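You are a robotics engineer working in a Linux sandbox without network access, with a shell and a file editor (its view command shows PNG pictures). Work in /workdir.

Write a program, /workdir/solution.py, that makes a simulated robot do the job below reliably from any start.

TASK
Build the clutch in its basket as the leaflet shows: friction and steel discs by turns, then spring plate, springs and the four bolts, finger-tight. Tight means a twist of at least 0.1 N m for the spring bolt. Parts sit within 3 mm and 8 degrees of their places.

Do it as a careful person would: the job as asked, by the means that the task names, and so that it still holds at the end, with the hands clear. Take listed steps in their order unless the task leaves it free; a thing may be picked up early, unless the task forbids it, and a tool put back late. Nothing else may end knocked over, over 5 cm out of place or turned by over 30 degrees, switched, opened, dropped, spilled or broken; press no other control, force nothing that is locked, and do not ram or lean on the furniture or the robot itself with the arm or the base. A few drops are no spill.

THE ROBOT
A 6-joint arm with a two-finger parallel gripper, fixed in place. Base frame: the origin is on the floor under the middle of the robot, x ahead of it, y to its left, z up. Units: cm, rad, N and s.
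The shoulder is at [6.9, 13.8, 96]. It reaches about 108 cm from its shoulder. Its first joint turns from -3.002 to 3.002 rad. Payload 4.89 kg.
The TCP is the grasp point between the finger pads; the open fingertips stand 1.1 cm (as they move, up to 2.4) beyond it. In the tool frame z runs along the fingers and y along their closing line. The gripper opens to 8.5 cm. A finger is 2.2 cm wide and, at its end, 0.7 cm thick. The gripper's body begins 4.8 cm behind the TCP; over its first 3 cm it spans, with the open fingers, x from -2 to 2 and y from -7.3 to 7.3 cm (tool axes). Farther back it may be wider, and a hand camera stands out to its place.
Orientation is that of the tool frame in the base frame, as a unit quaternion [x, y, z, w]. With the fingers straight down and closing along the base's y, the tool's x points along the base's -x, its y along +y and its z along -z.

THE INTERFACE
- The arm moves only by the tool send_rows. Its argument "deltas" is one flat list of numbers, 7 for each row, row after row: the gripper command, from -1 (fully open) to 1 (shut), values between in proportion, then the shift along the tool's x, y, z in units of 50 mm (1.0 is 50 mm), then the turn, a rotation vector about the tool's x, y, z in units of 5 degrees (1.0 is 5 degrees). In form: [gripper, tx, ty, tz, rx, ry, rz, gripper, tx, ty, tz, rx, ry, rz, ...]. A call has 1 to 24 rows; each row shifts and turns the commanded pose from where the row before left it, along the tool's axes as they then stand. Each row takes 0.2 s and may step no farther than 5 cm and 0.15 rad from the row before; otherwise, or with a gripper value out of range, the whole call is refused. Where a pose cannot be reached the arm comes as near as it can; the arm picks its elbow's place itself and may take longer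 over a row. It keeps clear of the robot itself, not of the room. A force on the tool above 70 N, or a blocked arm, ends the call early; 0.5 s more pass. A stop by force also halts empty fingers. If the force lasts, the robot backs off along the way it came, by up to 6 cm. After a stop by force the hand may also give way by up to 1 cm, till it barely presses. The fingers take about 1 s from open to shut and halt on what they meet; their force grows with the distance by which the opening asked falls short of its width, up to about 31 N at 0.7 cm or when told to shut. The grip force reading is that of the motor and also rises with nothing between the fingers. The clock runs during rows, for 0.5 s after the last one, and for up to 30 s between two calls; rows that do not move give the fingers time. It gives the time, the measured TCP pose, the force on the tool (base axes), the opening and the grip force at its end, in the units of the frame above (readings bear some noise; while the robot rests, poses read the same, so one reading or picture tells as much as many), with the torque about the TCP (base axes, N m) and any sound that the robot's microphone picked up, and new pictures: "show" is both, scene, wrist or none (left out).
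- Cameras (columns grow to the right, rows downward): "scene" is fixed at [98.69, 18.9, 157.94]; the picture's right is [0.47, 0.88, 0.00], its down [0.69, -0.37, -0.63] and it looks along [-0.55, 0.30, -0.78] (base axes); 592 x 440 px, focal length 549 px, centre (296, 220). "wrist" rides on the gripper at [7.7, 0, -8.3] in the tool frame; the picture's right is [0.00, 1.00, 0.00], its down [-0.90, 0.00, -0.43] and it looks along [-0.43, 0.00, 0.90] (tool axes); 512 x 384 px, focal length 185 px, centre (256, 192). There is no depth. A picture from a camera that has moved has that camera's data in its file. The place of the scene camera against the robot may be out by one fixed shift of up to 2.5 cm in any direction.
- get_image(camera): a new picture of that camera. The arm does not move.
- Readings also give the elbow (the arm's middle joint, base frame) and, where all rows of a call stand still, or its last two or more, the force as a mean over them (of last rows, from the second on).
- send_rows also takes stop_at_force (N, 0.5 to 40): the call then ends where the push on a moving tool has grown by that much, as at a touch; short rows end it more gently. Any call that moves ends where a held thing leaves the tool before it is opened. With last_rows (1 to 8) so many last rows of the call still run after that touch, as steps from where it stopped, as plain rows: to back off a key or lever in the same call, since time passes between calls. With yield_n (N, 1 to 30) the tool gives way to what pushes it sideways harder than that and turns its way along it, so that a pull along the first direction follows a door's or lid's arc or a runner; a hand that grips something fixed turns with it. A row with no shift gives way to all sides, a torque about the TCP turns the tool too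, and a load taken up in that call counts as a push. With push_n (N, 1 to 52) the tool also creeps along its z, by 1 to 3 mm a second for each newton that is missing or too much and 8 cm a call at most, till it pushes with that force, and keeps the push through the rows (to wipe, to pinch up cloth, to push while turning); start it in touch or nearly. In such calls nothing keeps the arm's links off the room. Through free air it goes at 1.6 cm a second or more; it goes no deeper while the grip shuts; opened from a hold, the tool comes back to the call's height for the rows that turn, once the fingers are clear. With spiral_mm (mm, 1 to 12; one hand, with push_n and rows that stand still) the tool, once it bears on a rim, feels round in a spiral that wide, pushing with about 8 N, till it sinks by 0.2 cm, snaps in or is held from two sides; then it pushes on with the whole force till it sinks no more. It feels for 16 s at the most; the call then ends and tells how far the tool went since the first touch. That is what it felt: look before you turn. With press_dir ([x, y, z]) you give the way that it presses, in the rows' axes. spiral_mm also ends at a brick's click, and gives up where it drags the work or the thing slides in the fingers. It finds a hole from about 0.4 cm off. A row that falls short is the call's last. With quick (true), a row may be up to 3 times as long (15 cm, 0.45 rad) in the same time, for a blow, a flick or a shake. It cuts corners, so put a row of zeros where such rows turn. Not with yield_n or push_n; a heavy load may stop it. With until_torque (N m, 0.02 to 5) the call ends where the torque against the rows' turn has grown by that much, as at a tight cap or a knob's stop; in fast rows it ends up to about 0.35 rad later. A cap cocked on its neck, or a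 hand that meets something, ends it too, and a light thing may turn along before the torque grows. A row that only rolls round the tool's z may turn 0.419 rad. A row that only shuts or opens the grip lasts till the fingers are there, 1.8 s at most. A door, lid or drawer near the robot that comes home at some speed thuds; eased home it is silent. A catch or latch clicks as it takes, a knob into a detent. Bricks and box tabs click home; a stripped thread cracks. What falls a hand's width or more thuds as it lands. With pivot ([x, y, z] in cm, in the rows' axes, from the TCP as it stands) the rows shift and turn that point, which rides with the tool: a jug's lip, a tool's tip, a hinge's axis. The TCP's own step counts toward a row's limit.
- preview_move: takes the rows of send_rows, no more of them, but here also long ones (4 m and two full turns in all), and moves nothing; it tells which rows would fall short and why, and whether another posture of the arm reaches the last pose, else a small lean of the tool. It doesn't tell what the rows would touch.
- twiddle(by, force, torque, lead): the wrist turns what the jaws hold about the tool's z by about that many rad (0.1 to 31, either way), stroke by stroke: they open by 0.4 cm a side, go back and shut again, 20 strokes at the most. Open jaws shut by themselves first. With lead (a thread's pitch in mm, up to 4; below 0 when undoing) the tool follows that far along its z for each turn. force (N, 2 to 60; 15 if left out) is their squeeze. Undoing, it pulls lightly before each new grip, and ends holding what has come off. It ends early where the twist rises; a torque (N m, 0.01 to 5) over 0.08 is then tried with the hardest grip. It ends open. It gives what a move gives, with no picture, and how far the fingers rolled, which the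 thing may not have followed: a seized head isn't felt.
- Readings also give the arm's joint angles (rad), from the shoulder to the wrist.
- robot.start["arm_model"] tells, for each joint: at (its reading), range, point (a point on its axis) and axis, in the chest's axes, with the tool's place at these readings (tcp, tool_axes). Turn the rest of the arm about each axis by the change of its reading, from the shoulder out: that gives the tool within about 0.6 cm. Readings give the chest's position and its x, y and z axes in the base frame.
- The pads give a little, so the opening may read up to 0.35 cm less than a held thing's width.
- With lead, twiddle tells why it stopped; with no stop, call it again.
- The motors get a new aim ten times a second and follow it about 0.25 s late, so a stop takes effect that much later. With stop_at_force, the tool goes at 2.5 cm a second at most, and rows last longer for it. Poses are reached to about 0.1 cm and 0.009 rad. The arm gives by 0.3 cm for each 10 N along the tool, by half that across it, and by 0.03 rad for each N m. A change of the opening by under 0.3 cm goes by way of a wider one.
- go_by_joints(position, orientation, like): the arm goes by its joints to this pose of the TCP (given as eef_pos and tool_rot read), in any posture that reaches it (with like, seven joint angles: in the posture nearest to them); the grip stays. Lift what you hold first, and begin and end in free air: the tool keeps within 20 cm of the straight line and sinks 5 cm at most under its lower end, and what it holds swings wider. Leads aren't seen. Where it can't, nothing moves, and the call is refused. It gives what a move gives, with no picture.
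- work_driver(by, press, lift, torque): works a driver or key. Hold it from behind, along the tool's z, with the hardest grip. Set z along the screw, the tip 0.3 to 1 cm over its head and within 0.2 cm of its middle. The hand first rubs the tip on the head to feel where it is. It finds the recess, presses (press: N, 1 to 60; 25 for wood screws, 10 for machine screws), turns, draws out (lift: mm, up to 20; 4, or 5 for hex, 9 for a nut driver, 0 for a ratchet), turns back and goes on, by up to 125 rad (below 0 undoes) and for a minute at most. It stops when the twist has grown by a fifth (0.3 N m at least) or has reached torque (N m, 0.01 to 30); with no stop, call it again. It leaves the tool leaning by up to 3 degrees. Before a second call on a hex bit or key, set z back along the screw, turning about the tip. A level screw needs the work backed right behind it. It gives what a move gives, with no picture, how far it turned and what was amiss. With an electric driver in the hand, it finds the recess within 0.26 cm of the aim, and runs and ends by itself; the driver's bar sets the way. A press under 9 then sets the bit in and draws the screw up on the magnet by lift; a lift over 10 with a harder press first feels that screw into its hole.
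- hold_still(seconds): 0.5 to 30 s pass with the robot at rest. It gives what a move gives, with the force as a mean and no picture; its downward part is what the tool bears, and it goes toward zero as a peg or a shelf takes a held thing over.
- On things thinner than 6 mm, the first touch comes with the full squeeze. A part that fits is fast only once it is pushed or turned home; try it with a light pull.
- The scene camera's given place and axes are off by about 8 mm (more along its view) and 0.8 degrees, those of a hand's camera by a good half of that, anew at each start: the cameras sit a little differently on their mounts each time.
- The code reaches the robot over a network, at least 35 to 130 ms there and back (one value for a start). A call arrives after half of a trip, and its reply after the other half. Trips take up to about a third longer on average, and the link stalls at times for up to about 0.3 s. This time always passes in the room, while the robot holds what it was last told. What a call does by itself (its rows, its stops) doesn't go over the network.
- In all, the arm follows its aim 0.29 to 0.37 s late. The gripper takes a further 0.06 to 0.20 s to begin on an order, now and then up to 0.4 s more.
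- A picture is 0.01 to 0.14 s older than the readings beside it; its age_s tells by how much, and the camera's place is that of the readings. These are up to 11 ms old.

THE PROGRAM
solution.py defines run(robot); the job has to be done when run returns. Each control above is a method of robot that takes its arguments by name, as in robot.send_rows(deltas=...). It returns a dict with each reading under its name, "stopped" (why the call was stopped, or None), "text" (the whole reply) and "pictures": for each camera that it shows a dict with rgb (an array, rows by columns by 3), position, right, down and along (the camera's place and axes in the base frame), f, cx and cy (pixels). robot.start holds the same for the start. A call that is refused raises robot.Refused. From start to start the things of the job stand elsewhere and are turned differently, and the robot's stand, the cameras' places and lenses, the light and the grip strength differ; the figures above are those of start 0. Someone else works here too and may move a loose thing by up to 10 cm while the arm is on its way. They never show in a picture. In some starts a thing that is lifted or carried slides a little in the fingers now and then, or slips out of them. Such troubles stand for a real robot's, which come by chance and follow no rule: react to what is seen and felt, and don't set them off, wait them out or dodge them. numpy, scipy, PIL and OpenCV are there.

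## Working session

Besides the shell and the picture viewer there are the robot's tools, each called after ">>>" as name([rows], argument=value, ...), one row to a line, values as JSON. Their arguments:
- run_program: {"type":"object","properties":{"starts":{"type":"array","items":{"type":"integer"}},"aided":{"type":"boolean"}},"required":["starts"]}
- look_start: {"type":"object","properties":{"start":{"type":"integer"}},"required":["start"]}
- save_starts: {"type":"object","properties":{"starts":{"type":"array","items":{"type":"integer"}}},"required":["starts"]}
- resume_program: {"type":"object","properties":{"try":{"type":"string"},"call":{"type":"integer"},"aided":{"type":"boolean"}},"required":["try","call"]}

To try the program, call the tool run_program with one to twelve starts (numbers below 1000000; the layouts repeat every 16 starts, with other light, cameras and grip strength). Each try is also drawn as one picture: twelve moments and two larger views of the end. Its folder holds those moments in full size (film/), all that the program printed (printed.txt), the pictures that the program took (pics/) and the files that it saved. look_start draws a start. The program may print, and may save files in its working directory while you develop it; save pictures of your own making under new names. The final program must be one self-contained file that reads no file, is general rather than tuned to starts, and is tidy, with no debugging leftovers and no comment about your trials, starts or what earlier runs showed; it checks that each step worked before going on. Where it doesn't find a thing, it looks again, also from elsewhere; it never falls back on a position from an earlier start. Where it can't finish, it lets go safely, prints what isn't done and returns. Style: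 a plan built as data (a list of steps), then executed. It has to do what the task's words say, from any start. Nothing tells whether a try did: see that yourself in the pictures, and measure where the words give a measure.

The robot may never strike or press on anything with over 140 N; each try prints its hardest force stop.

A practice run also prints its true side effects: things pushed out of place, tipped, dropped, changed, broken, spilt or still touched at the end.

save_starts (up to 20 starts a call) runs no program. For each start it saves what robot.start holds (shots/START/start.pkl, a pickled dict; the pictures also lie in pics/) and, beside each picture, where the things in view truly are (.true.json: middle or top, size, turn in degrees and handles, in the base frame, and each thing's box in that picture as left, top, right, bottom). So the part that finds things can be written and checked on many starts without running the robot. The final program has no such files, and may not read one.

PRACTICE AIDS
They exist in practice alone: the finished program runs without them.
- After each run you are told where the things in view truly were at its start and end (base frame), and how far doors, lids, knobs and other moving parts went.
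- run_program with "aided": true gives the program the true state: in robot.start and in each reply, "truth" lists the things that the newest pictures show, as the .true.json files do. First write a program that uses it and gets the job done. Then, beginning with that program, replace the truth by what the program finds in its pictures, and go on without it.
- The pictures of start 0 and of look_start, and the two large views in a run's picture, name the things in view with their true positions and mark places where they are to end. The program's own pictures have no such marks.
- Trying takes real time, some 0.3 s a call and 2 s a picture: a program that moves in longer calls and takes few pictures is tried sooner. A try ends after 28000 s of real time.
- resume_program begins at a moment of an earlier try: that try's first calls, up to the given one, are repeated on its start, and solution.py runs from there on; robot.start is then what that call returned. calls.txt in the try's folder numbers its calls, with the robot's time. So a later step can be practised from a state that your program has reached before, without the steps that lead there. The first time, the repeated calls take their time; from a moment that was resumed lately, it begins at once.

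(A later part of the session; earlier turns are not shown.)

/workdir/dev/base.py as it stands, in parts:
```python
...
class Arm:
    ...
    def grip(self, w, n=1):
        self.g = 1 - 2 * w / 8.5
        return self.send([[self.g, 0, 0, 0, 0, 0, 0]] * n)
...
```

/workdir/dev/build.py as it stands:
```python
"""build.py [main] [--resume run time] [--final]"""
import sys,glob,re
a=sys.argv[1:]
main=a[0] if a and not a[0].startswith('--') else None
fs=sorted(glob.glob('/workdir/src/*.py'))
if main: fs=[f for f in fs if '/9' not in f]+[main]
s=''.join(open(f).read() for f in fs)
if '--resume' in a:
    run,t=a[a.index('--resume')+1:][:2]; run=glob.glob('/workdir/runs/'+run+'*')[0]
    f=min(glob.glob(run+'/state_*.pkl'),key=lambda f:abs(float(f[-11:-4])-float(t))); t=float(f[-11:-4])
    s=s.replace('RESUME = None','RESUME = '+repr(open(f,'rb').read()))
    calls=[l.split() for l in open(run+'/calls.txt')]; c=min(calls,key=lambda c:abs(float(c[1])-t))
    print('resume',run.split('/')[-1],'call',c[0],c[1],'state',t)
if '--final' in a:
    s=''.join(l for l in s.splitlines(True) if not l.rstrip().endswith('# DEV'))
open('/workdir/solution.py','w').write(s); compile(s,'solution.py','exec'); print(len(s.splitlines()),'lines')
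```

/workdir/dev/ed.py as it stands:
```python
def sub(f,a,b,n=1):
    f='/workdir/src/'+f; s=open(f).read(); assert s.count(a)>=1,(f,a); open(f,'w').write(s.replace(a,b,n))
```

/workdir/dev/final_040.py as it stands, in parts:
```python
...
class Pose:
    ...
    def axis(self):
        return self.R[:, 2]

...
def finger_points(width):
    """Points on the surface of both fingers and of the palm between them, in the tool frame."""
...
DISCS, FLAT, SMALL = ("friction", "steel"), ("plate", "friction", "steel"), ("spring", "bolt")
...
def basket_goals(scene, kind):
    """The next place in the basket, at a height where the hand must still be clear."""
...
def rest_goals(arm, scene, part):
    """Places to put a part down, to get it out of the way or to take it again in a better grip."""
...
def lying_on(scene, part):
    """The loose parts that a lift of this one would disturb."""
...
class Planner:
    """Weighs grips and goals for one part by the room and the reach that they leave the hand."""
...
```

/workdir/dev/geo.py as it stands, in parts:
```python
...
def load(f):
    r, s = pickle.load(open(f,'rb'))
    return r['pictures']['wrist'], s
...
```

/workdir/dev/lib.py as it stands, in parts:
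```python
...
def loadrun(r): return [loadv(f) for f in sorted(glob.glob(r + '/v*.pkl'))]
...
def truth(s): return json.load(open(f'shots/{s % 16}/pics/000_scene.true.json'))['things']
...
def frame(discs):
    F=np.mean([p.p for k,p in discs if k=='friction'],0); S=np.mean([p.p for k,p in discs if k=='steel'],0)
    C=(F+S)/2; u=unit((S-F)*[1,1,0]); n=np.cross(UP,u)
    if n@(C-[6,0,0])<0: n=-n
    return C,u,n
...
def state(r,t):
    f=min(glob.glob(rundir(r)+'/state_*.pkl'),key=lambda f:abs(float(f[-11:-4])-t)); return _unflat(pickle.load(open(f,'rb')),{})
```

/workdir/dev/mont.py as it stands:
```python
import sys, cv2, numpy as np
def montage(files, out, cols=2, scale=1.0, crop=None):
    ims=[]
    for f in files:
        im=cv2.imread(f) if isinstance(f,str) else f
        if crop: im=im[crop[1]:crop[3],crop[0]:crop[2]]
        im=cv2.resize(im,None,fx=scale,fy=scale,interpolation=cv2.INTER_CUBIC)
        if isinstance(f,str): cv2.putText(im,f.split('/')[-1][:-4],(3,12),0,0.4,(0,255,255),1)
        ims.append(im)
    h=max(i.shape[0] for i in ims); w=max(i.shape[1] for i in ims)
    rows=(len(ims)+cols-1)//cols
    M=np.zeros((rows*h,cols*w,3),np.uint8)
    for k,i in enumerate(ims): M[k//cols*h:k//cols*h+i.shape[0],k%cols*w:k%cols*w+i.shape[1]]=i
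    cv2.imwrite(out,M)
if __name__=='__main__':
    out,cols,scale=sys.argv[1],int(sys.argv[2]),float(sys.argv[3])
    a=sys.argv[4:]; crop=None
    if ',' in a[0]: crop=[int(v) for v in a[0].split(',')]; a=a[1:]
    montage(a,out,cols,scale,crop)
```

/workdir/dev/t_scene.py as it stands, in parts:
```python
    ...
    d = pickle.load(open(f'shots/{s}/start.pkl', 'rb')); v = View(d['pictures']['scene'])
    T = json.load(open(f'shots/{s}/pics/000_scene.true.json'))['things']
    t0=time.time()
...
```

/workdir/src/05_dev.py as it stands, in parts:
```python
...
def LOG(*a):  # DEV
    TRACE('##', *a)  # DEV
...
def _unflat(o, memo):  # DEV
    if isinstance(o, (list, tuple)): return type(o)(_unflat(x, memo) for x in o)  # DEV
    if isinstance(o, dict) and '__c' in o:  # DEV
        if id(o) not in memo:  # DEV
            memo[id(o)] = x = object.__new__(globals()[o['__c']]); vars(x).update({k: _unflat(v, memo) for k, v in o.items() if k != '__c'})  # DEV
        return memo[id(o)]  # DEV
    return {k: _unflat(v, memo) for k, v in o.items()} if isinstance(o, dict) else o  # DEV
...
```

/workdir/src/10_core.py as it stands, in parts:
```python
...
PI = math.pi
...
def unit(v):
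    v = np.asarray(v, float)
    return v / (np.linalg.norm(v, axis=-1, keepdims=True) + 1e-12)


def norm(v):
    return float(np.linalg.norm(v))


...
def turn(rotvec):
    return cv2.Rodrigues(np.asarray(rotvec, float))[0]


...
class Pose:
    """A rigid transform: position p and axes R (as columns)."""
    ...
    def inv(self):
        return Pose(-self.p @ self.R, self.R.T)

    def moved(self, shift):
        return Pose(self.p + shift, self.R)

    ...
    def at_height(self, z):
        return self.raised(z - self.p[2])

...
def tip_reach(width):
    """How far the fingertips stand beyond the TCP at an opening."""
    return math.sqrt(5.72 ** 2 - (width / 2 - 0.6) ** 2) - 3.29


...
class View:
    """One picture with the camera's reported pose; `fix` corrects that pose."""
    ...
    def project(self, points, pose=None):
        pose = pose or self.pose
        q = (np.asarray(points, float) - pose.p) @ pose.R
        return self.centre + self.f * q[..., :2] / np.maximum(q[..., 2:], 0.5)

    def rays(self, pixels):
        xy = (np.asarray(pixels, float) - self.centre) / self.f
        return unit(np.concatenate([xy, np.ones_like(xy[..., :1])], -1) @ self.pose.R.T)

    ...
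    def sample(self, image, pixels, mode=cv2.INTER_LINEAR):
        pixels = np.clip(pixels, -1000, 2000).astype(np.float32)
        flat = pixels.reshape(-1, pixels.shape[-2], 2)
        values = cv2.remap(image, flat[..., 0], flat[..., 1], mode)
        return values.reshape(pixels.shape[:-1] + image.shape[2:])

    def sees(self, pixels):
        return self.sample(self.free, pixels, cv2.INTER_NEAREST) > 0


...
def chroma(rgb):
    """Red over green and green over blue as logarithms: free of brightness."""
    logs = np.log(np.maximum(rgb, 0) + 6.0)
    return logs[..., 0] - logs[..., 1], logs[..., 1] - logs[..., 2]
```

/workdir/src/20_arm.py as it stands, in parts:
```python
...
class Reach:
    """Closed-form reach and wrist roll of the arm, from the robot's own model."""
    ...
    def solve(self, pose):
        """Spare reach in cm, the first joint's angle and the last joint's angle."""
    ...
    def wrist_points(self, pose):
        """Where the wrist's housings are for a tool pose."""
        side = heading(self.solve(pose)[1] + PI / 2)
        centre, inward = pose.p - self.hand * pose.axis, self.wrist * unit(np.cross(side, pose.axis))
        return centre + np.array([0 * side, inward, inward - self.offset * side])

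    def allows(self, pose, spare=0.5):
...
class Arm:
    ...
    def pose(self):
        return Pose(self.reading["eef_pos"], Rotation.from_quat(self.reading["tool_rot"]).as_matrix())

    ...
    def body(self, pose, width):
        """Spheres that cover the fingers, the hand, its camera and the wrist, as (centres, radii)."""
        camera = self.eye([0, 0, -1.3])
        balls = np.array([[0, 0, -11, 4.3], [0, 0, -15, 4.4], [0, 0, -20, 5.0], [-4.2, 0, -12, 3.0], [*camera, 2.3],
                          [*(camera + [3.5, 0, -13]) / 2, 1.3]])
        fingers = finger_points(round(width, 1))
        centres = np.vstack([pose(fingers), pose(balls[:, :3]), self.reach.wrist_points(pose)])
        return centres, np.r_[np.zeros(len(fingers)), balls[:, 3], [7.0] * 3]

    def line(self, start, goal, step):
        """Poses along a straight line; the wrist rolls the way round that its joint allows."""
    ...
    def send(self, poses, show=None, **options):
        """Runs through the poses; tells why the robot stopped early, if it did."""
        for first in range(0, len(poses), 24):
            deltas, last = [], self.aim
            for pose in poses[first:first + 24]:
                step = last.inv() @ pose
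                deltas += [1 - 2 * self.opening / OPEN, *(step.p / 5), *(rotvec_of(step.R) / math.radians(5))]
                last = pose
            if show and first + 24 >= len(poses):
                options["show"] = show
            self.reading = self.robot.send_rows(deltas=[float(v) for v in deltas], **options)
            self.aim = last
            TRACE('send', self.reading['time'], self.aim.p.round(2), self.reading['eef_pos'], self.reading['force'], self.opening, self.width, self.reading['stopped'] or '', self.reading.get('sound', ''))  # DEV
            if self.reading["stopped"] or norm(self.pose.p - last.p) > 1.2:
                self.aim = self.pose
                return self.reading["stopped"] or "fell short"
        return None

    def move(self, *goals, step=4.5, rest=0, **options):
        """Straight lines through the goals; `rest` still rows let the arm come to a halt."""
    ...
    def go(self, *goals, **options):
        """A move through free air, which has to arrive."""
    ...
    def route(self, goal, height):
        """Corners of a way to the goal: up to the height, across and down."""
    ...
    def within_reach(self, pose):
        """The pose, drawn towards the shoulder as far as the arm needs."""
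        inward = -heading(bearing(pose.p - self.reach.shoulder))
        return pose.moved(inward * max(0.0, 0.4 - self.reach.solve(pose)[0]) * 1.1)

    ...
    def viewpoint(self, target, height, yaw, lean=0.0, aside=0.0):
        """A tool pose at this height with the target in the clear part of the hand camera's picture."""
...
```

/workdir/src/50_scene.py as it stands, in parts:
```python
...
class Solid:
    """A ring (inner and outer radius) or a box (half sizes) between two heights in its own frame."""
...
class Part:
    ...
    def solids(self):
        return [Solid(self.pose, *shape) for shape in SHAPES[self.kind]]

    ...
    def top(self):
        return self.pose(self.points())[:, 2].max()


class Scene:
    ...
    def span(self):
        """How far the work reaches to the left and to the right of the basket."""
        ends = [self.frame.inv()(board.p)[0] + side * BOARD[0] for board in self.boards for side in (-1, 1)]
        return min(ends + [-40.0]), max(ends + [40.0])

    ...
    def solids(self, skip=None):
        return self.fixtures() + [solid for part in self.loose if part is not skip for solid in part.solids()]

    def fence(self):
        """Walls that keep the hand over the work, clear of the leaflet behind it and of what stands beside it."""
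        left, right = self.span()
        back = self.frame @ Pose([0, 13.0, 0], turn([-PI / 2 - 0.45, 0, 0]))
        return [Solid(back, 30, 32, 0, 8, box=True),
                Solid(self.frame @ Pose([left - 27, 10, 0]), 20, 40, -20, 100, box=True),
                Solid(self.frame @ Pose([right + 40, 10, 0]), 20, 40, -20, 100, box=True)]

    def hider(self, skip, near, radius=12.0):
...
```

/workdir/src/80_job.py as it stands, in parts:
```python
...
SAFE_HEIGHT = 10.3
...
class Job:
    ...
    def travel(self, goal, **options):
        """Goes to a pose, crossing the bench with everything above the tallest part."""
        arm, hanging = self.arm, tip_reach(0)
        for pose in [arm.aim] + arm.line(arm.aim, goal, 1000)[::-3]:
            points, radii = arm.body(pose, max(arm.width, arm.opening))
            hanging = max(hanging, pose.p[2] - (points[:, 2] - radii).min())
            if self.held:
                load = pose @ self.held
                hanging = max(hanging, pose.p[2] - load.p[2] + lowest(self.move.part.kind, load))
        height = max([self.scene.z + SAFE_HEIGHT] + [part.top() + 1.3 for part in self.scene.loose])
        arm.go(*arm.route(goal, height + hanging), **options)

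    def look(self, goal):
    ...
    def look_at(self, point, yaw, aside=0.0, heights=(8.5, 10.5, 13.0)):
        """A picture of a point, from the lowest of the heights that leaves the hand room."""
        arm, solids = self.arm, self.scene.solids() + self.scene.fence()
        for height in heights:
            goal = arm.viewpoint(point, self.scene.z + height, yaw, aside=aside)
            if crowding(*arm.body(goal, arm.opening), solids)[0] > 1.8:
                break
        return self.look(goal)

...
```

View /workdir/m0.png

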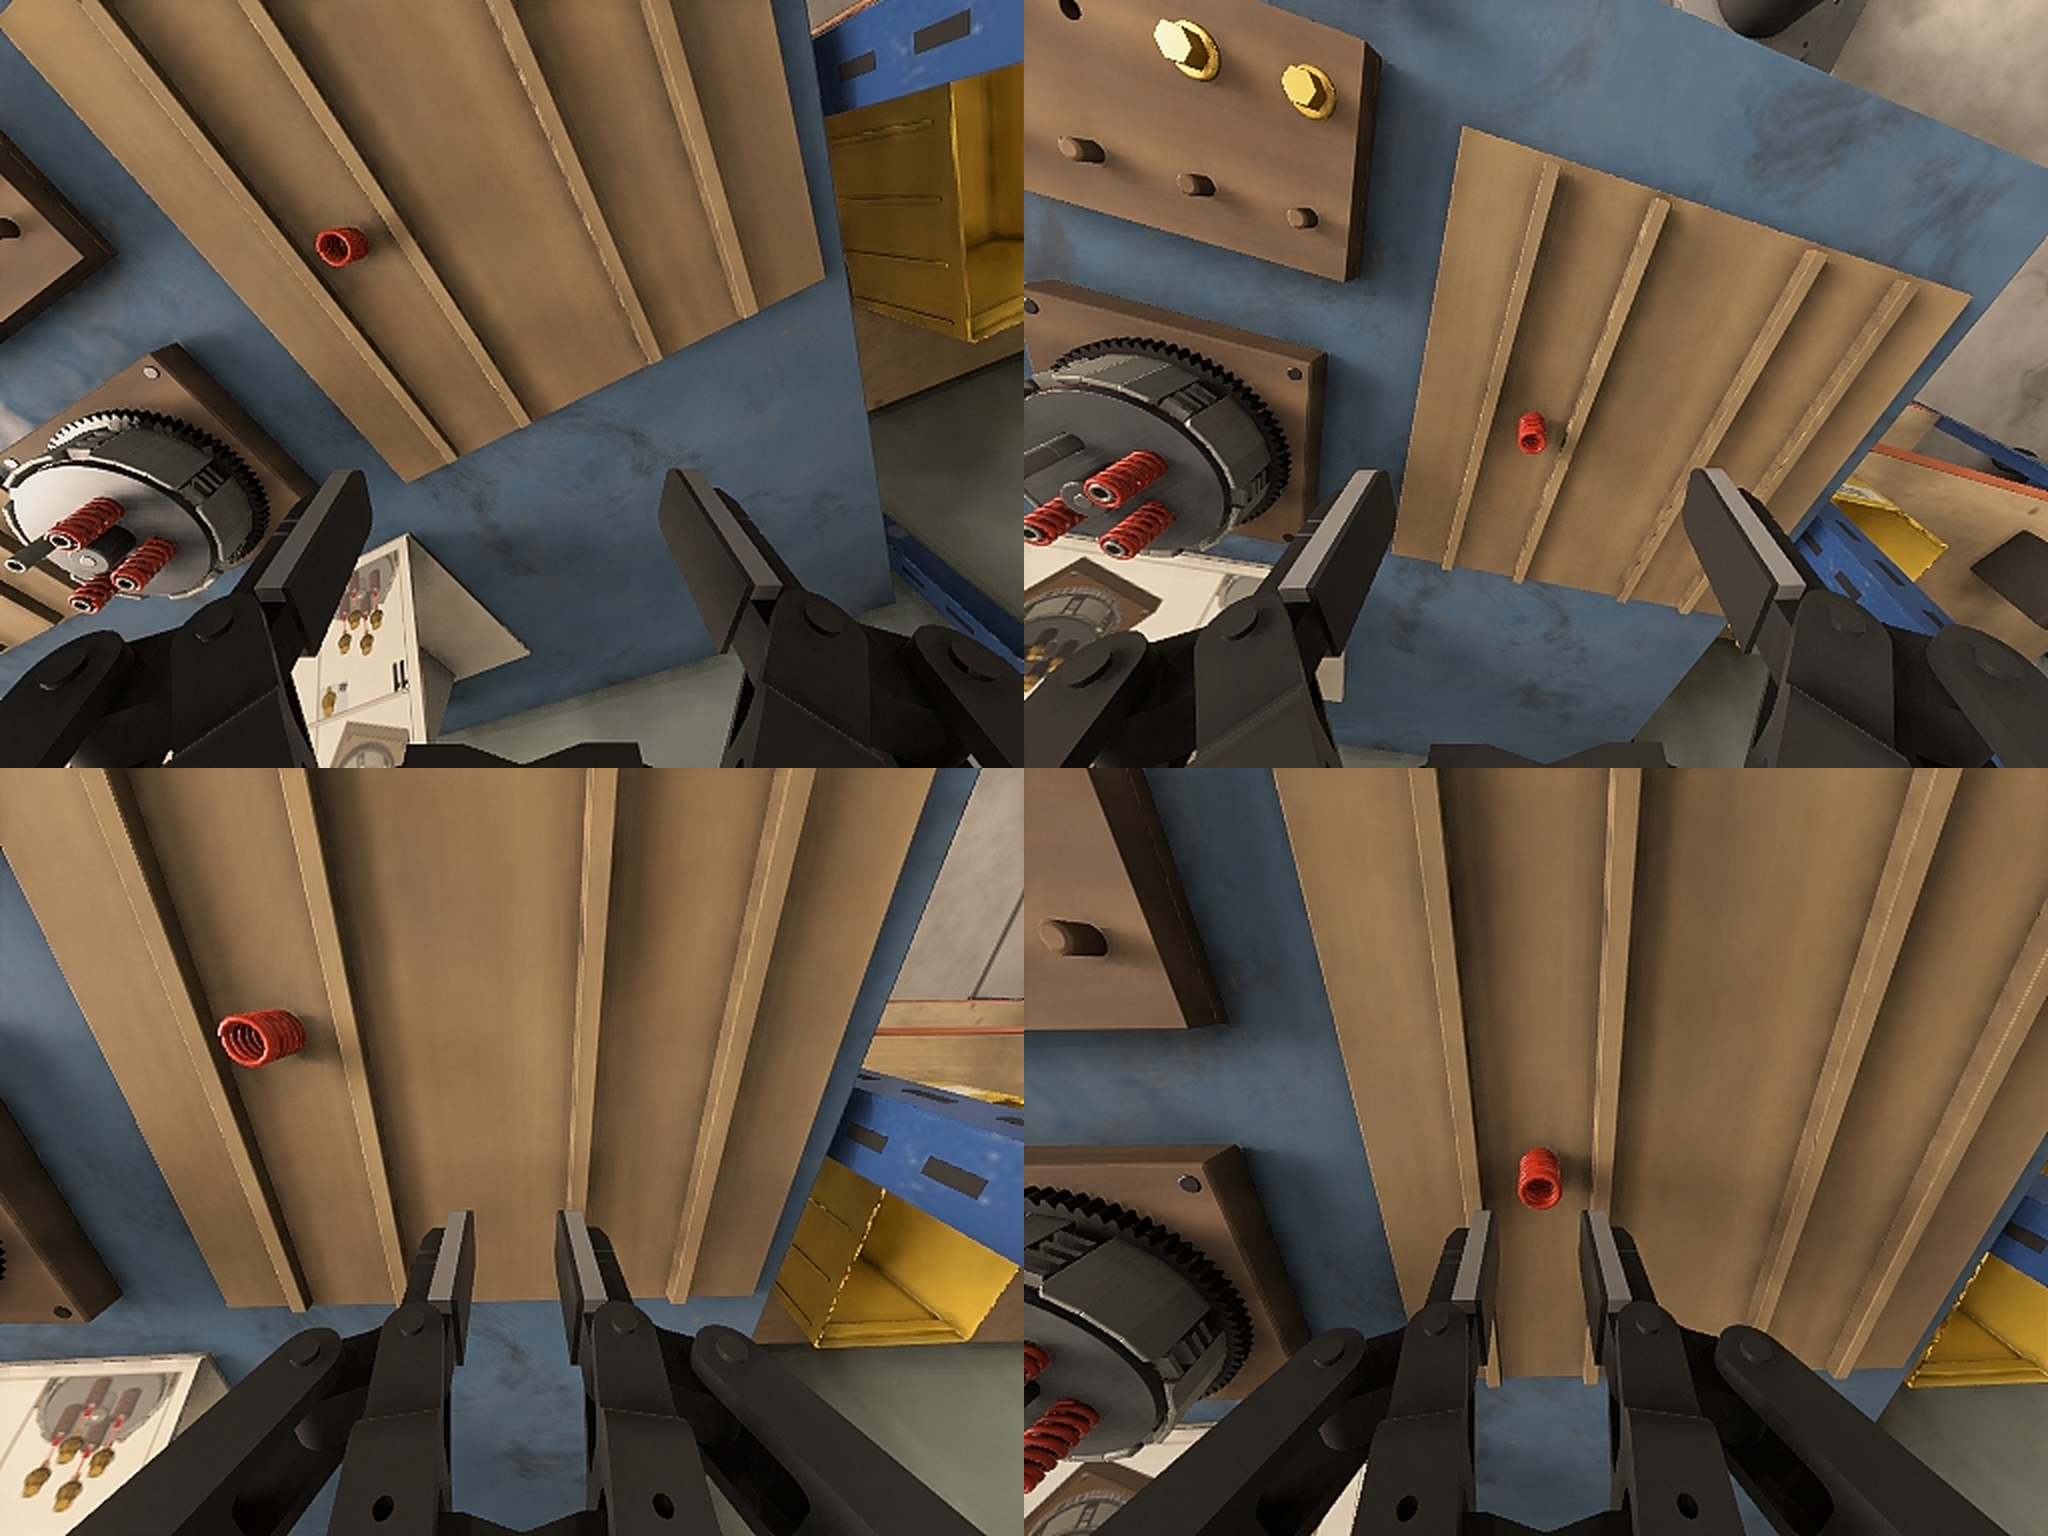

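View /workdir/m1.png

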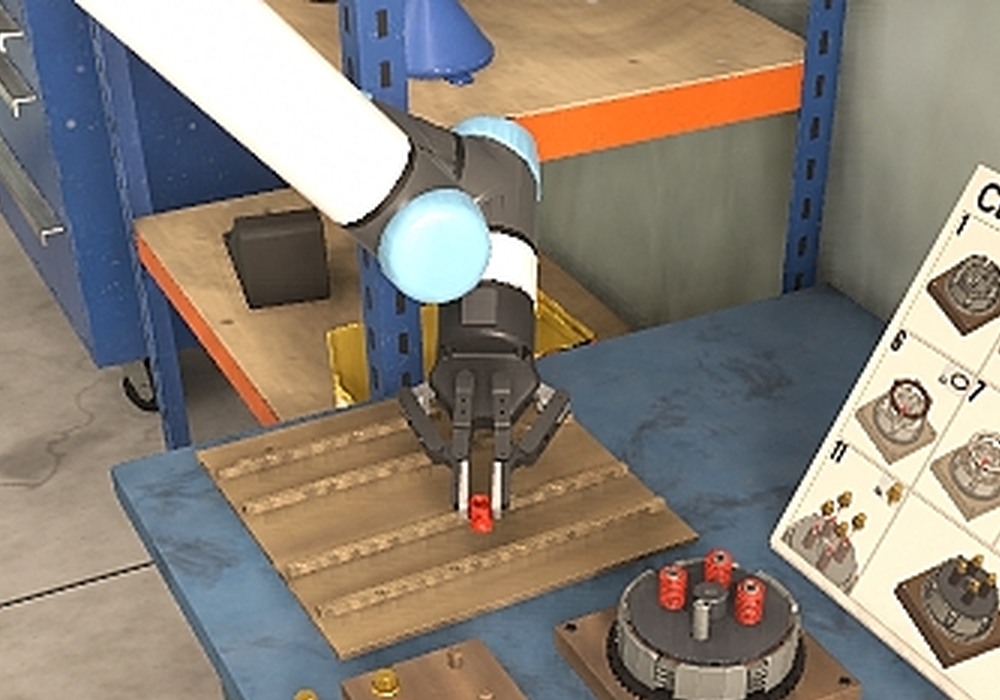

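```bash
cd /workdir && python3 - <<'E'
exec(open('dev/lib.py').read())
from PIL import Image
def V(n,cam='wrist',run='040_start111'):
    j=json.load(open(f'runs/{run}/pics/{n:03d}_{cam}.json')); j['rgb']=np.array(Image.open(f'runs/{run}/pics/{n:03d}_{cam}.png').convert('RGB')); return View(j)
def tri(obs):
    A=[];b=[]
    for v,px in obs:
        r=v.rays(np.array(px)/2); n=unit([-r[1],r[0]]); A.append(n); b.append(n@v.pose.p[:2])
    return np.linalg.lstsq(np.array(A),np.array(b),rcond=None)[:2]
a,c,d,e=V(311),V(321),V(313),V(323)
print('far',tri([(a,(826,115)),(a,(1023,60)),(c,(826,389)),(c,(1023,497)),(e,(1986-1024,1253-768))]))
print('near',tri([(a,(812,35)),(a,(885,0)),(c,(848,322)),(c,(1023,372))]))
st=pickle.load(open('shots/15/start.pkl','rb')); R=Reach(st); print(vars(R))
p=Pose([21.01,57.14,78.37],Rotation.from_quat([0.846,-0.217,0.472,0.122]).as_matrix())
print(R.wrist_points(p),R.solve(p))
for k,v in st['arm_model'].items(): print(k,v)
for s in range(16):
    t=truth(s); st=pickle.load(open(f'shots/{s}/start.pkl','rb'))
    print(s,[ (x.get('middle'),x.get('turn')) for x in t if 'board' in x['name']], Reach(st).shoulder.round(1))
E
python3 - <<'E'
from PIL import Image
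W=Image.new('RGB',(592*4,440*4))
for s in range(16): W.paste(Image.open(f'/workdir/shots/{s}/pics/000_scene.png'),(592*(s%4),440*(s//4)))
W.resize((2000,1486)).save('/workdir/m0.png')
E
```

```text
far (array([-3.00841686, 62.75197773]), array([0.01972805]))
near (array([-2.62412042, 59.02013547]), array([0.06203176]))
{'shoulder': array([ 6.,  0., 96.]), 'offset': 13.399494999999996, 'span': 81.69214594560415, 'wrist': 10.006535000000001, 'hand': 24.20863}
[[ 2.96674008 67.09162456 91.076837  ]
 [ 1.60925798 58.44268855 95.92285506]
 [14.84669645 56.36502423 95.92285506]] (24.63703271230031, 1.4151127754272532, -0.9674018543558055)
at [0.53494, -0.10891, 0.0, 1.90956, 1.80048, 1.5708, 0.53582]
range [[-2.96706, 2.96706], [-1.65806, 1.95477], [0.0, 0.0], [0.03491, 2.86234], [-1.15192, 4.76475], [-2.96706, 2.96706], [-3.05433, 3.05433]]
point [[6.0, 0.0, 0.0], [-1.03, 11.87, 0.0], [-1.03, 11.87, 0.0], [1.67, -1.75, 42.25], [34.5, 17.7, 33.32], [28.03, 28.63, 33.32], [36.63, 33.73, 23.31]]
axis [[0.0, 0.0, 1.0], [-0.5098, 0.8603, 0.0], [0.0, 0.0, 0.0], [-0.5098, 0.8603, 0.0], [0.5098, -0.8603, 0.0], [-0.8603, -0.5098, 0.0002], [-0.0001, -0.0001, -1.0]]
slides [False, False, False, False, False, False, False]
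tcp [36.63, 33.73, 9.11]
tool_axes [[-1.0, 0.0008, 0.0001], [0.0008, 1.0, -0.0001], [-0.0001, -0.0001, -1.0]]
0 [] [ 6.  0. 96.]
1 [] [ 6.  0. 96.]
2 [] [ 6.  0. 96.]
3 [] [ 6.  0. 96.]
4 [] [ 6.  0. 96.]
5 [] [ 6. -0. 96.]
6 [] [ 6. -0. 96.]
7 [] [ 6.  0. 96.]
8 [] [ 6.  0. 96.]
9 [] [ 6.  0. 96.]
10 [] [ 6.  0. 96.]
11 [] [ 6.  0. 96.]
12 [] [ 6.  0. 96.]
13 [] [ 6.  0. 96.]
14 [] [ 6.  0. 96.]
15 [] [ 6.  0. 96.]
```

View /workdir/m0.png

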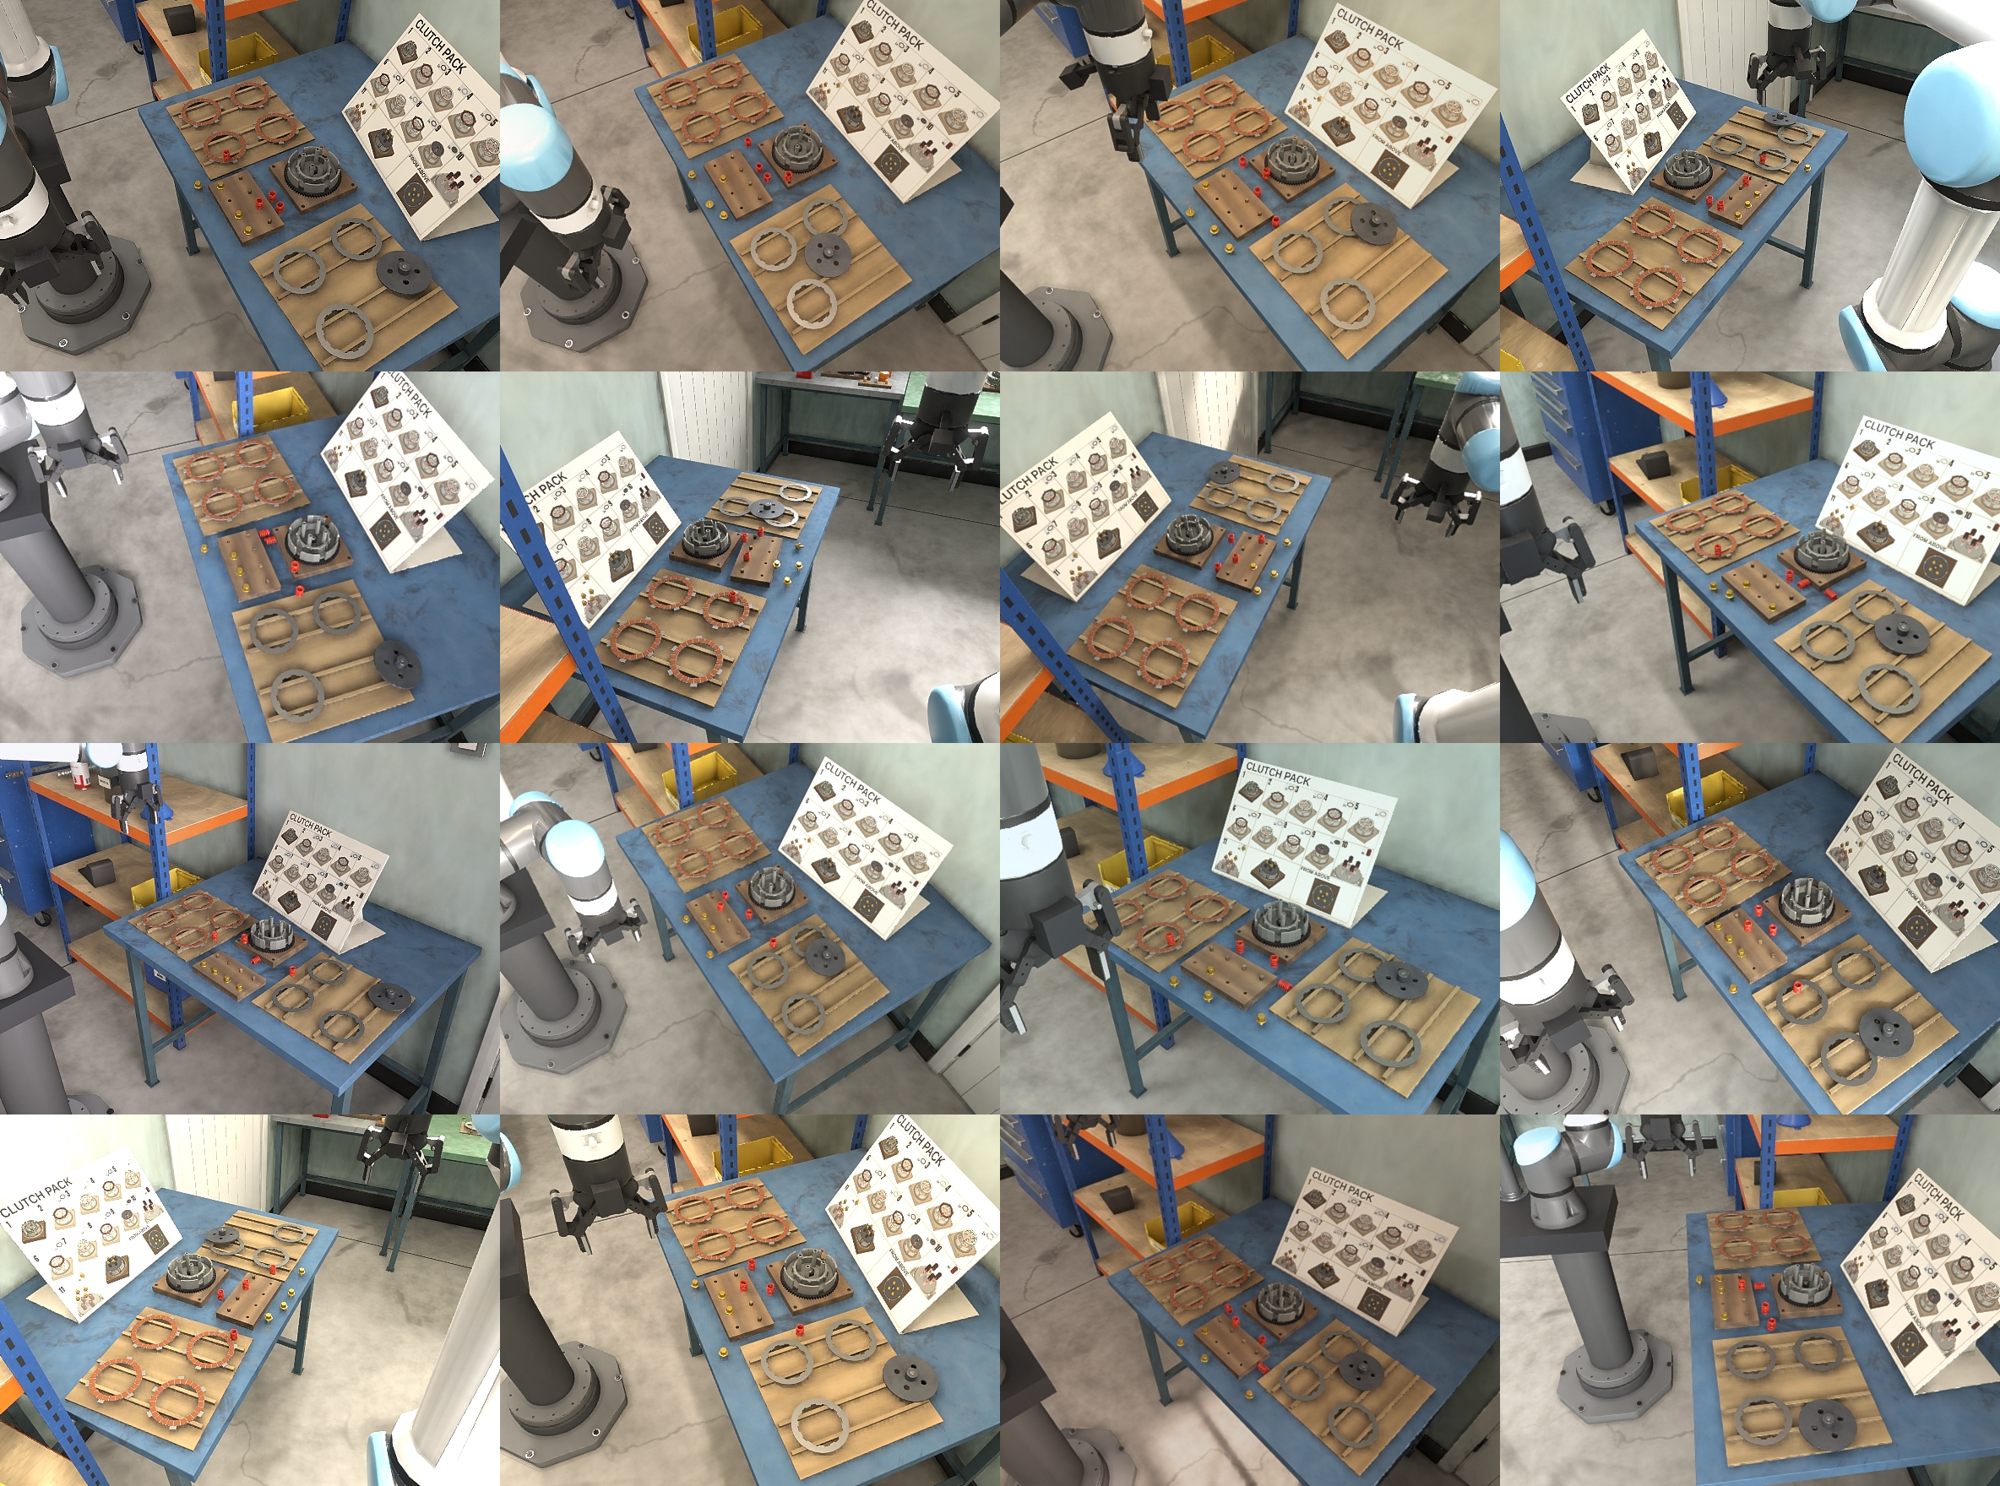

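```bash
cd /workdir && cat > dev/t_post.py <<'E'
exec(open('dev/lib.py').read())
runs=sorted(glob.glob('runs/038_*')+glob.glob('runs/036_start9[2-5]'),key=lambda r:int(r.split('start')[1])%16)
tiles=[]
for r in runs:
    s=int(r.split('start')[1])
    job=_unflat(pickle.load(open(sorted(glob.glob(r+'/state_*.pkl'))[0],'rb')),{})
    sc=job.scene; vs=loadrun(r)
    X,Y=np.meshgrid(np.arange(-60,-35,0.2),np.arange(-25,20,0.2))
    num=np.zeros(X.shape);den=np.zeros(X.shape)
    mins=[]
    for v in vs:
        pts,rad=job.arm.body(v.tool,v.width); q=sc.frame.inv()(pts); i=(q[:,0]-rad).argmin(); mins.append((round(q[i,0]-rad[i],1),round(q[i,1]),rad[i]))
        a,b=chroma(v.rgb); blue=((b<-0.45)&(a<-0.3)).astype(np.float32)
        for z in (0,3,6,10,15):
            P=sc.frame(np.stack([X,Y,0*X+z],-1)); px=v.project(P); ok=v.sees(px)&(((P-v.pose.p)@v.pose.R)[...,2]>2)
            w=ok/np.linalg.norm(P-v.pose.p,axis=2)**2
            num+=w*v.sample(blue,px); den+=w
    m=num/np.maximum(den,1e-9); top=m>0.85*m.max()
    print(s%16,'left',round(sc.span()[0],1),'right',round(sc.span()[1],1),'post x',X[top].min().round(1),X[top].max().round(1),'y',Y[top].min().round(1),Y[top].max().round(1),round(m.max(),2),'shoulder',sc.frame.inv()(job.arm.reach.shoulder).round(0),'min',sorted(mins)[:3])
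    tiles.append((255*m[::-1]).astype(np.uint8))
cv2.imwrite('m0.png',np.vstack([np.hstack(tiles[:8]),np.hstack(tiles[8:16])]))
E
python3 dev/t_post.py | sed 's/np.float64//g'
```

```text
0 left -40.0 right 40.7 post x -60.0 -45.2 y -3.4 12.6 1.0 shoulder [-37. -63.  22.] min [((-45.7), -11, (7.0)), ((-42.6), -17, (7.0)), ((-42.6), -5, (2.3))]
1 left -41.9 right 40.8 post x -60.0 -46.0 y -3.2 7.4 0.89 shoulder [-24. -69.  22.] min [((-46.1), -8, (3.0)), ((-45.4), 0, (2.3)), ((-42.8), -32, (7.0))]
2 left -40.2 right 40.2 post x -60.0 -45.6 y -3.4 4.4 1.0 shoulder [-29. -74.  22.] min [((-45.2), -13, (7.0)), ((-42.9), -4, (2.3)), ((-42.2), -28, (7.0))]
3 left -40.6 right 40.0 post x -56.0 -45.8 y -3.2 -0.2 1.0 shoulder [-24. -74.  22.] min [((-45.3), -6, (3.0)), ((-44.1), 1, (2.3)), ((-40.5), -22, (7.0))]
4 left -41.4 right 40.1 post x -55.6 -44.8 y -3.2 -0.0 0.95 shoulder [-37. -73.  22.] min [((-47.1), -15, (7.0)), ((-44.4), -9, (2.3)), ((-44.1), -15, (7.0))]
5 left -40.8 right 41.3 post x -60.0 -45.4 y -3.2 10.6 1.0 shoulder [-37. -73.  22.] min [((-46.1), -11, (7.0)), ((-45.2), -11, (7.0)), ((-44.3), -28, (7.0))]
6 left -41.4 right 41.6 post x -60.0 -45.2 y -3.4 7.8 0.97 shoulder [-32. -78.  22.] min [((-46.4), -13, (7.0)), ((-44.8), 6, (2.3)), ((-43.7), -28, (7.0))]
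7 left -41.8 right 41.0 post x -60.0 -45.8 y -3.2 9.8 1.0 shoulder [-32. -78.  22.] min [((-46.8), -15, (7.0)), ((-46.6), 0, (2.3)), ((-43.8), -32, (7.0))]
8 left -40.0 right 41.7 post x -60.0 -45.6 y -3.0 1.6 1.0 shoulder [-32. -63.  22.] min [((-45.1), 1, (7.0)), ((-44.9), -11, (7.0)), ((-43.5), 4, (2.3))]
9 left -42.2 right 41.4 post x -60.0 -46.2 y -3.2 2.0 0.94 shoulder [-32. -68.  22.] min [((-47.2), -14, (7.0)), ((-45.5), 5, (2.3)), ((-43.0), -18, (7.0))]
10 left -40.6 right 41.5 post x -60.0 -45.2 y -3.4 12.8 1.0 shoulder [-37. -73.  22.] min [((-45.8), -15, (7.0)), ((-44.2), 0, (2.3)), ((-42.2), -23, (7.0))]
11 left -40.3 right 40.7 post x -60.0 -45.8 y -3.0 17.0 1.0 shoulder [-27. -73.  22.] min [((-45.4), -18, (7.0)), ((-43.3), -9, (2.3)), ((-40.6), -22, (7.0))]
12 left -41.3 right 40.0 post x -60.0 -45.8 y -3.4 9.4 0.94 shoulder [-37. -73.  22.] min [((-47.0), -16, (7.0)), ((-45.9), 0, (2.3)), ((-44.9), -14, (7.0))]
13 left -40.8 right 40.0 post x -60.0 -45.2 y -3.4 8.6 1.0 shoulder [-32. -73.  22.] min [((-45.8), -15, (7.0)), ((-43.7), -8, (2.3)), ((-41.8), -22, (7.0))]
14 left -41.7 right 41.0 post x -59.6 -45.8 y -3.2 3.2 1.0 shoulder [-27. -68.  22.] min [((-45.7), -16, (7.0)), ((-44.3), 3, (2.3)), ((-43.8), -29, (7.0))]
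15 left -42.2 right 41.1 post x -60.0 -46.0 y -3.2 10.4 1.0 shoulder [-37. -63.  22.] min [((-48.3), -5, (7.0)), ((-47.6), -12, (7.0)), ((-45.6), 4, (2.3))]
```

```bash
cd /workdir && python3 - <<'E'
import json
for s in (0,5,15):
    for x in json.load(open(f'shots/{s}/pics/000_scene.true.json'))['things']:
        if 'leaf' in str(x): print(x)
exec(open('dev/ed.py').read())
sub('50_scene.py','''    def fence(self):
        """Walls that keep the hand over the work, clear of the leaflet behind it and of what stands beside it."""
        left, right = self.span()
        back = self.frame @ Pose([0, 13.0, 0], turn([-PI / 2 - 0.45, 0, 0]))
        return [Solid(back, 30, 32, 0, 8, box=True),
                Solid(self.frame @ Pose([left - 27, 10, 0]), 20, 40, -20, 100, box=True),
                Solid(self.frame @ Pose([right + 40, 10, 0]), 20, 40, -20, 100, box=True)]
''','''    def limits(self):
        """How far to the left and to the right of the basket the hand may go."""
        left, right = self.span()
        return left - 2, right + 20

    def fence(self):
        """Walls that keep the hand over the work, clear of the leaflet behind it and of the rack beside it."""
        left, right = self.limits()
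        back = self.frame @ Pose([0, 13.0, 0], turn([-PI / 2 - 0.45, 0, 0]))
        return [Solid(back, 40, 32, 0, 8, box=True),
                *[Solid(self.frame @ Pose([x, 10, 0]), 20, 40, -20, 100, box=True) for x in (left - 20, right + 20)]]

    def inward(self, centres, radii):
        """The shift that brings spheres back between the limits."""
        x, (left, right) = self.frame.inv()(centres)[:, 0], self.limits()
        return self.frame.R[:, 0] * (max(0.0, left - (x - radii).min()) + min(0.0, right - (x + radii).max()))
''')
sub('80_job.py','''        """Goes to a pose, crossing the bench with everything above the tallest part."""
        arm, hanging = self.arm, tip_reach(0)
        for pose in [arm.aim] + arm.line(arm.aim, goal, 1000)[::-3]:
            points, radii = arm.body(pose, max(arm.width, arm.opening))
''','''        """Goes to a pose, crossing the bench above the tallest part and turning the hand where it has room."""
        arm, hanging, detour = self.arm, tip_reach(0), np.zeros(3)
        for pose in [arm.aim] + arm.line(arm.aim, goal, 1000)[::-3]:
            points, radii = arm.body(pose, max(arm.width, arm.opening))
            detour = max(detour, self.scene.inward(points, radii), key=norm)
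''')
sub('80_job.py','''        height = max([self.scene.z + SAFE_HEIGHT] + [part.top() + 1.3 for part in self.scene.loose])
        arm.go(*arm.route(goal, height + hanging), **options)
''','''        height = hanging + max([self.scene.z + SAFE_HEIGHT] + [part.top() + 1.3 for part in self.scene.loose])
        if norm(detour) > 0.6:
            LOG('  detour', detour.round(1))  # DEV
            for pose in (arm.aim, goal):
                arm.go(*arm.route(arm.within_reach(pose.moved(detour).at_height(max(height, pose.p[2]))), height))
        arm.go(*arm.route(goal, height), **options)
''')
sub('80_job.py','''            goal = arm.viewpoint(point, self.scene.z + height, yaw, aside=aside)
''','''            goal = arm.viewpoint(point, self.scene.z + height, yaw, aside=aside)
            goal = arm.within_reach(goal.moved(self.scene.inward(*arm.body(goal, arm.opening))))
''')
sub('80_job.py','''        arm, solids = self.arm, self.scene.solids() + self.scene.fence()
''','''        arm, solids = self.arm, self.scene.solids() + self.scene.fence()[:1]
''')
sub('20_arm.py','''            if self.reading["stopped"] or norm(''','''            for _l in self.reading['text'].splitlines():  # DEV
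                if 'leant' in _l: print('!!', self.reading['time'], _l); LOG('  !!', _l)  # DEV
            if self.reading["stopped"] or norm(''')
E
cat dev/t_plan.py; grep -n "leaflet" runs/043_start117/*.txt | head -3
```

```text
exec(open('dev/lib.py').read())
arm=state('011',24.5).arm
def show(m):
    if not m: return 'NONE'
    t=m.tool; g=m.goal.pose@m.grip.pose
    lean=lambda t:round(math.degrees(math.acos(min(1,-t.axis[2])))*(1 if t.R[2,0]>0 else -1))
    return f"{m.goal.use} cost {m.cost:.1f} w {m.grip.width} gc {m.grip.cost:.1f} lean {lean(t)}/{lean(g)} goal tilt {math.degrees(m.goal.pose.tilt):.0f} blockers {[b.kind for b in m.blockers]}"
if __name__=='__main__':
  for s in [int(a) for a in sys.argv[1:]] or sorted(RUNS):
    sc=_unflat(pickle.load(open(f'dev/scene_{s}.pkl','rb')),{}); print('--',s, s%16)
    for p in list(sc.loose):
        t0=time.time()
        if p.kind in SMALL: sc.loose=[q for q in sc.loose if q.kind in SMALL]
        keep=list(sc.loose)
        if p.kind=='plate': sc.loose.remove(min((q for q in sc.loose if q.kind=='friction' and not lying_on(sc,q)),key=lambda q:norm(q.pose.p-sc.frame.p)))
        m=Planner(arm,sc,p).move(basket_goals(sc,p.kind)+rest_goals(arm,sc,p))
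        sc.loose=keep
        if not m or m.cost>3 or m.blockers: print('  ',p.kind,sc.frame.inv()(p.pose.p).round(1),round(math.degrees(p.pose.tilt)),show(m),round(time.time()-t0,1))
```

```bash
cd /workdir && time python3 dev/t_plan.py > /tmp/new.txt; sed -i 's/return left - 2, right + 20/return left - 7, right + 20/; s/Solid(back, 40,/Solid(back, 30,/' src/50_scene.py && python3 dev/t_plan.py > /tmp/old.txt; sed -i 's/return left - 7, right + 20/return left - 2, right + 20/; s/Solid(back, 30,/Solid(back, 40,/' src/50_scene.py; diff <(sed 's/ [0-9.]*$//' /tmp/old.txt) <(sed 's/ [0-9.]*$//' /tmp/new.txt); grep -c . /tmp/new.txt; grep NONE /tmp/new.txt; grep -n "left - 2\|Solid(back" src/50_scene.py; python3 dev/build.py
```

```text
24c24
<    plate [33.2  5.2  1.8] 16 rest cost 14.3 w 2.2 gc 0.9 lean -43/-54 goal tilt 0 blockers []
---
>    plate [33.2  5.2  1.8] 16 rest cost 14.6 w 2.2 gc 0.9 lean 43/54 goal tilt 0 blockers []
38a39
>    friction [-33.4 -18.7   1.7] 0 basket cost 10.7 w 1.95 gc 5.0 lean 0/0 goal tilt 0 blockers []
45c46,47
<    spring [ -4.4 -10.5   0.8] 90 rest cost 15.3 w 1.65 gc 0.8 lean -20/59 goal tilt 11 blockers []
---
>    friction [-34.6 -14.1   1.7] 0 basket cost 4.5 w 1.95 gc 0.0 lean 0/0 goal tilt 0 blockers []
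>    spring [ -4.4 -10.5   0.8] 90 rest cost 15.4 w 1.65 gc 0.8 lean -20/59 goal tilt 11 blockers []
47
   steel [ 34.  -15.    0.2] 16 NONE 0.4
113:        return left - 2, right + 20
119:        return [Solid(back, 40, 32, 0, 8, box=True),
120:                *[Solid(self.frame @ Pose([x, 10, 0]), 20, 40, -20, 100, box=True) for x in (left - 20, right + 20)]]
2166 lines
real	0m33.192s
user	0m33.322s
sys	0m0.044s
```

```bash
cd /workdir && python3 - <<'E'
exec(open('dev/ed.py').read())
sub('20_arm.py','''        """Where the wrist's housings are for a tool pose."""
''','''        """Points along the axes of the wrist's three housings for a tool pose."""
''')
sub('20_arm.py','''        return centre + np.array([0 * side, inward, inward - self.offset * side])
''','''        return centre + np.array([-3 * pose.axis, *[k * inward for k in (0, 0.5, 1, 1.3)],
                                  *[inward - k * self.offset * side for k in (0.5, 1, 1.25)]])
''')
sub('20_arm.py','''        fingers = finger_points(round(width, 1))
        centres = np.vstack([pose(fingers), pose(balls[:, :3]), self.reach.wrist_points(pose)])
        return centres, np.r_[np.zeros(len(fingers)), balls[:, 3], [7.0] * 3]
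''','''        fingers, wrist = finger_points(round(width, 1)), self.reach.wrist_points(pose)
        centres = np.vstack([pose(fingers), pose(balls[:, :3]), wrist])
        return centres, np.r_[np.zeros(len(fingers)), balls[:, 3], np.full(len(wrist), 5.2)]
''')
E
cat > dev/t_plan2.py <<'E'
exec(open('dev/lib.py').read())
if 'old' in sys.argv: exec(open('dev/final_040.py').read())
def show(m,arm,sc):
    if not m: return 'NONE'
    t=m.tool; g=m.goal.pose@m.grip.pose
    lean=lambda t:round(math.degrees(math.acos(min(1,-t.axis[2]))))
    return f"{m.goal.use} cost {m.cost:.0f} gc {m.grip.cost:.0f} lean {lean(t)}/{lean(g)} tilt {math.degrees(m.goal.pose.tilt):.0f} {[b.kind for b in m.blockers]}"
runs=sorted(glob.glob('runs/038_*')+glob.glob('runs/036_start9[2-5]'),key=lambda r:int(r.split('start')[1])%16)
for r in runs:
    job=_unflat(pickle.load(open(sorted(glob.glob(r+'/state_*.pkl'))[0],'rb')),{}); sc,arm=job.scene,job.arm; s=int(r.split('start')[1])%16
    for p in list(sc.loose):
        if p.kind in SMALL: sc.loose=[q for q in sc.loose if q.kind in SMALL]
        keep=list(sc.loose)
        if p.kind=='plate': sc.loose.remove(min((q for q in sc.loose if q.kind=='friction' and not lying_on(sc,q)),key=lambda q:norm(q.pose.p-sc.frame.p)))
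        m=Planner(arm,sc,p).move(basket_goals(sc,p.kind)+rest_goals(arm,sc,p))
        sc.loose=keep
        print(s,p.kind,sc.frame.inv()(p.pose.p).round(0),show(m,arm,sc))
E
(python3 dev/t_plan2.py old > /tmp/old.txt &) ; python3 dev/t_plan2.py > /tmp/new.txt; sleep 3; diff /tmp/old.txt /tmp/new.txt | grep '^[<>]'
```

```text
< 5 friction [-34. -14.   2.] basket cost 1 gc 0 lean 0/0 tilt 0 []
> 5 friction [-34. -14.   2.] basket cost 1 gc 1 lean 0/0 tilt 0 []
```

```bash
cd /workdir && python3 dev/build.py
```

```text
2167 lines
```

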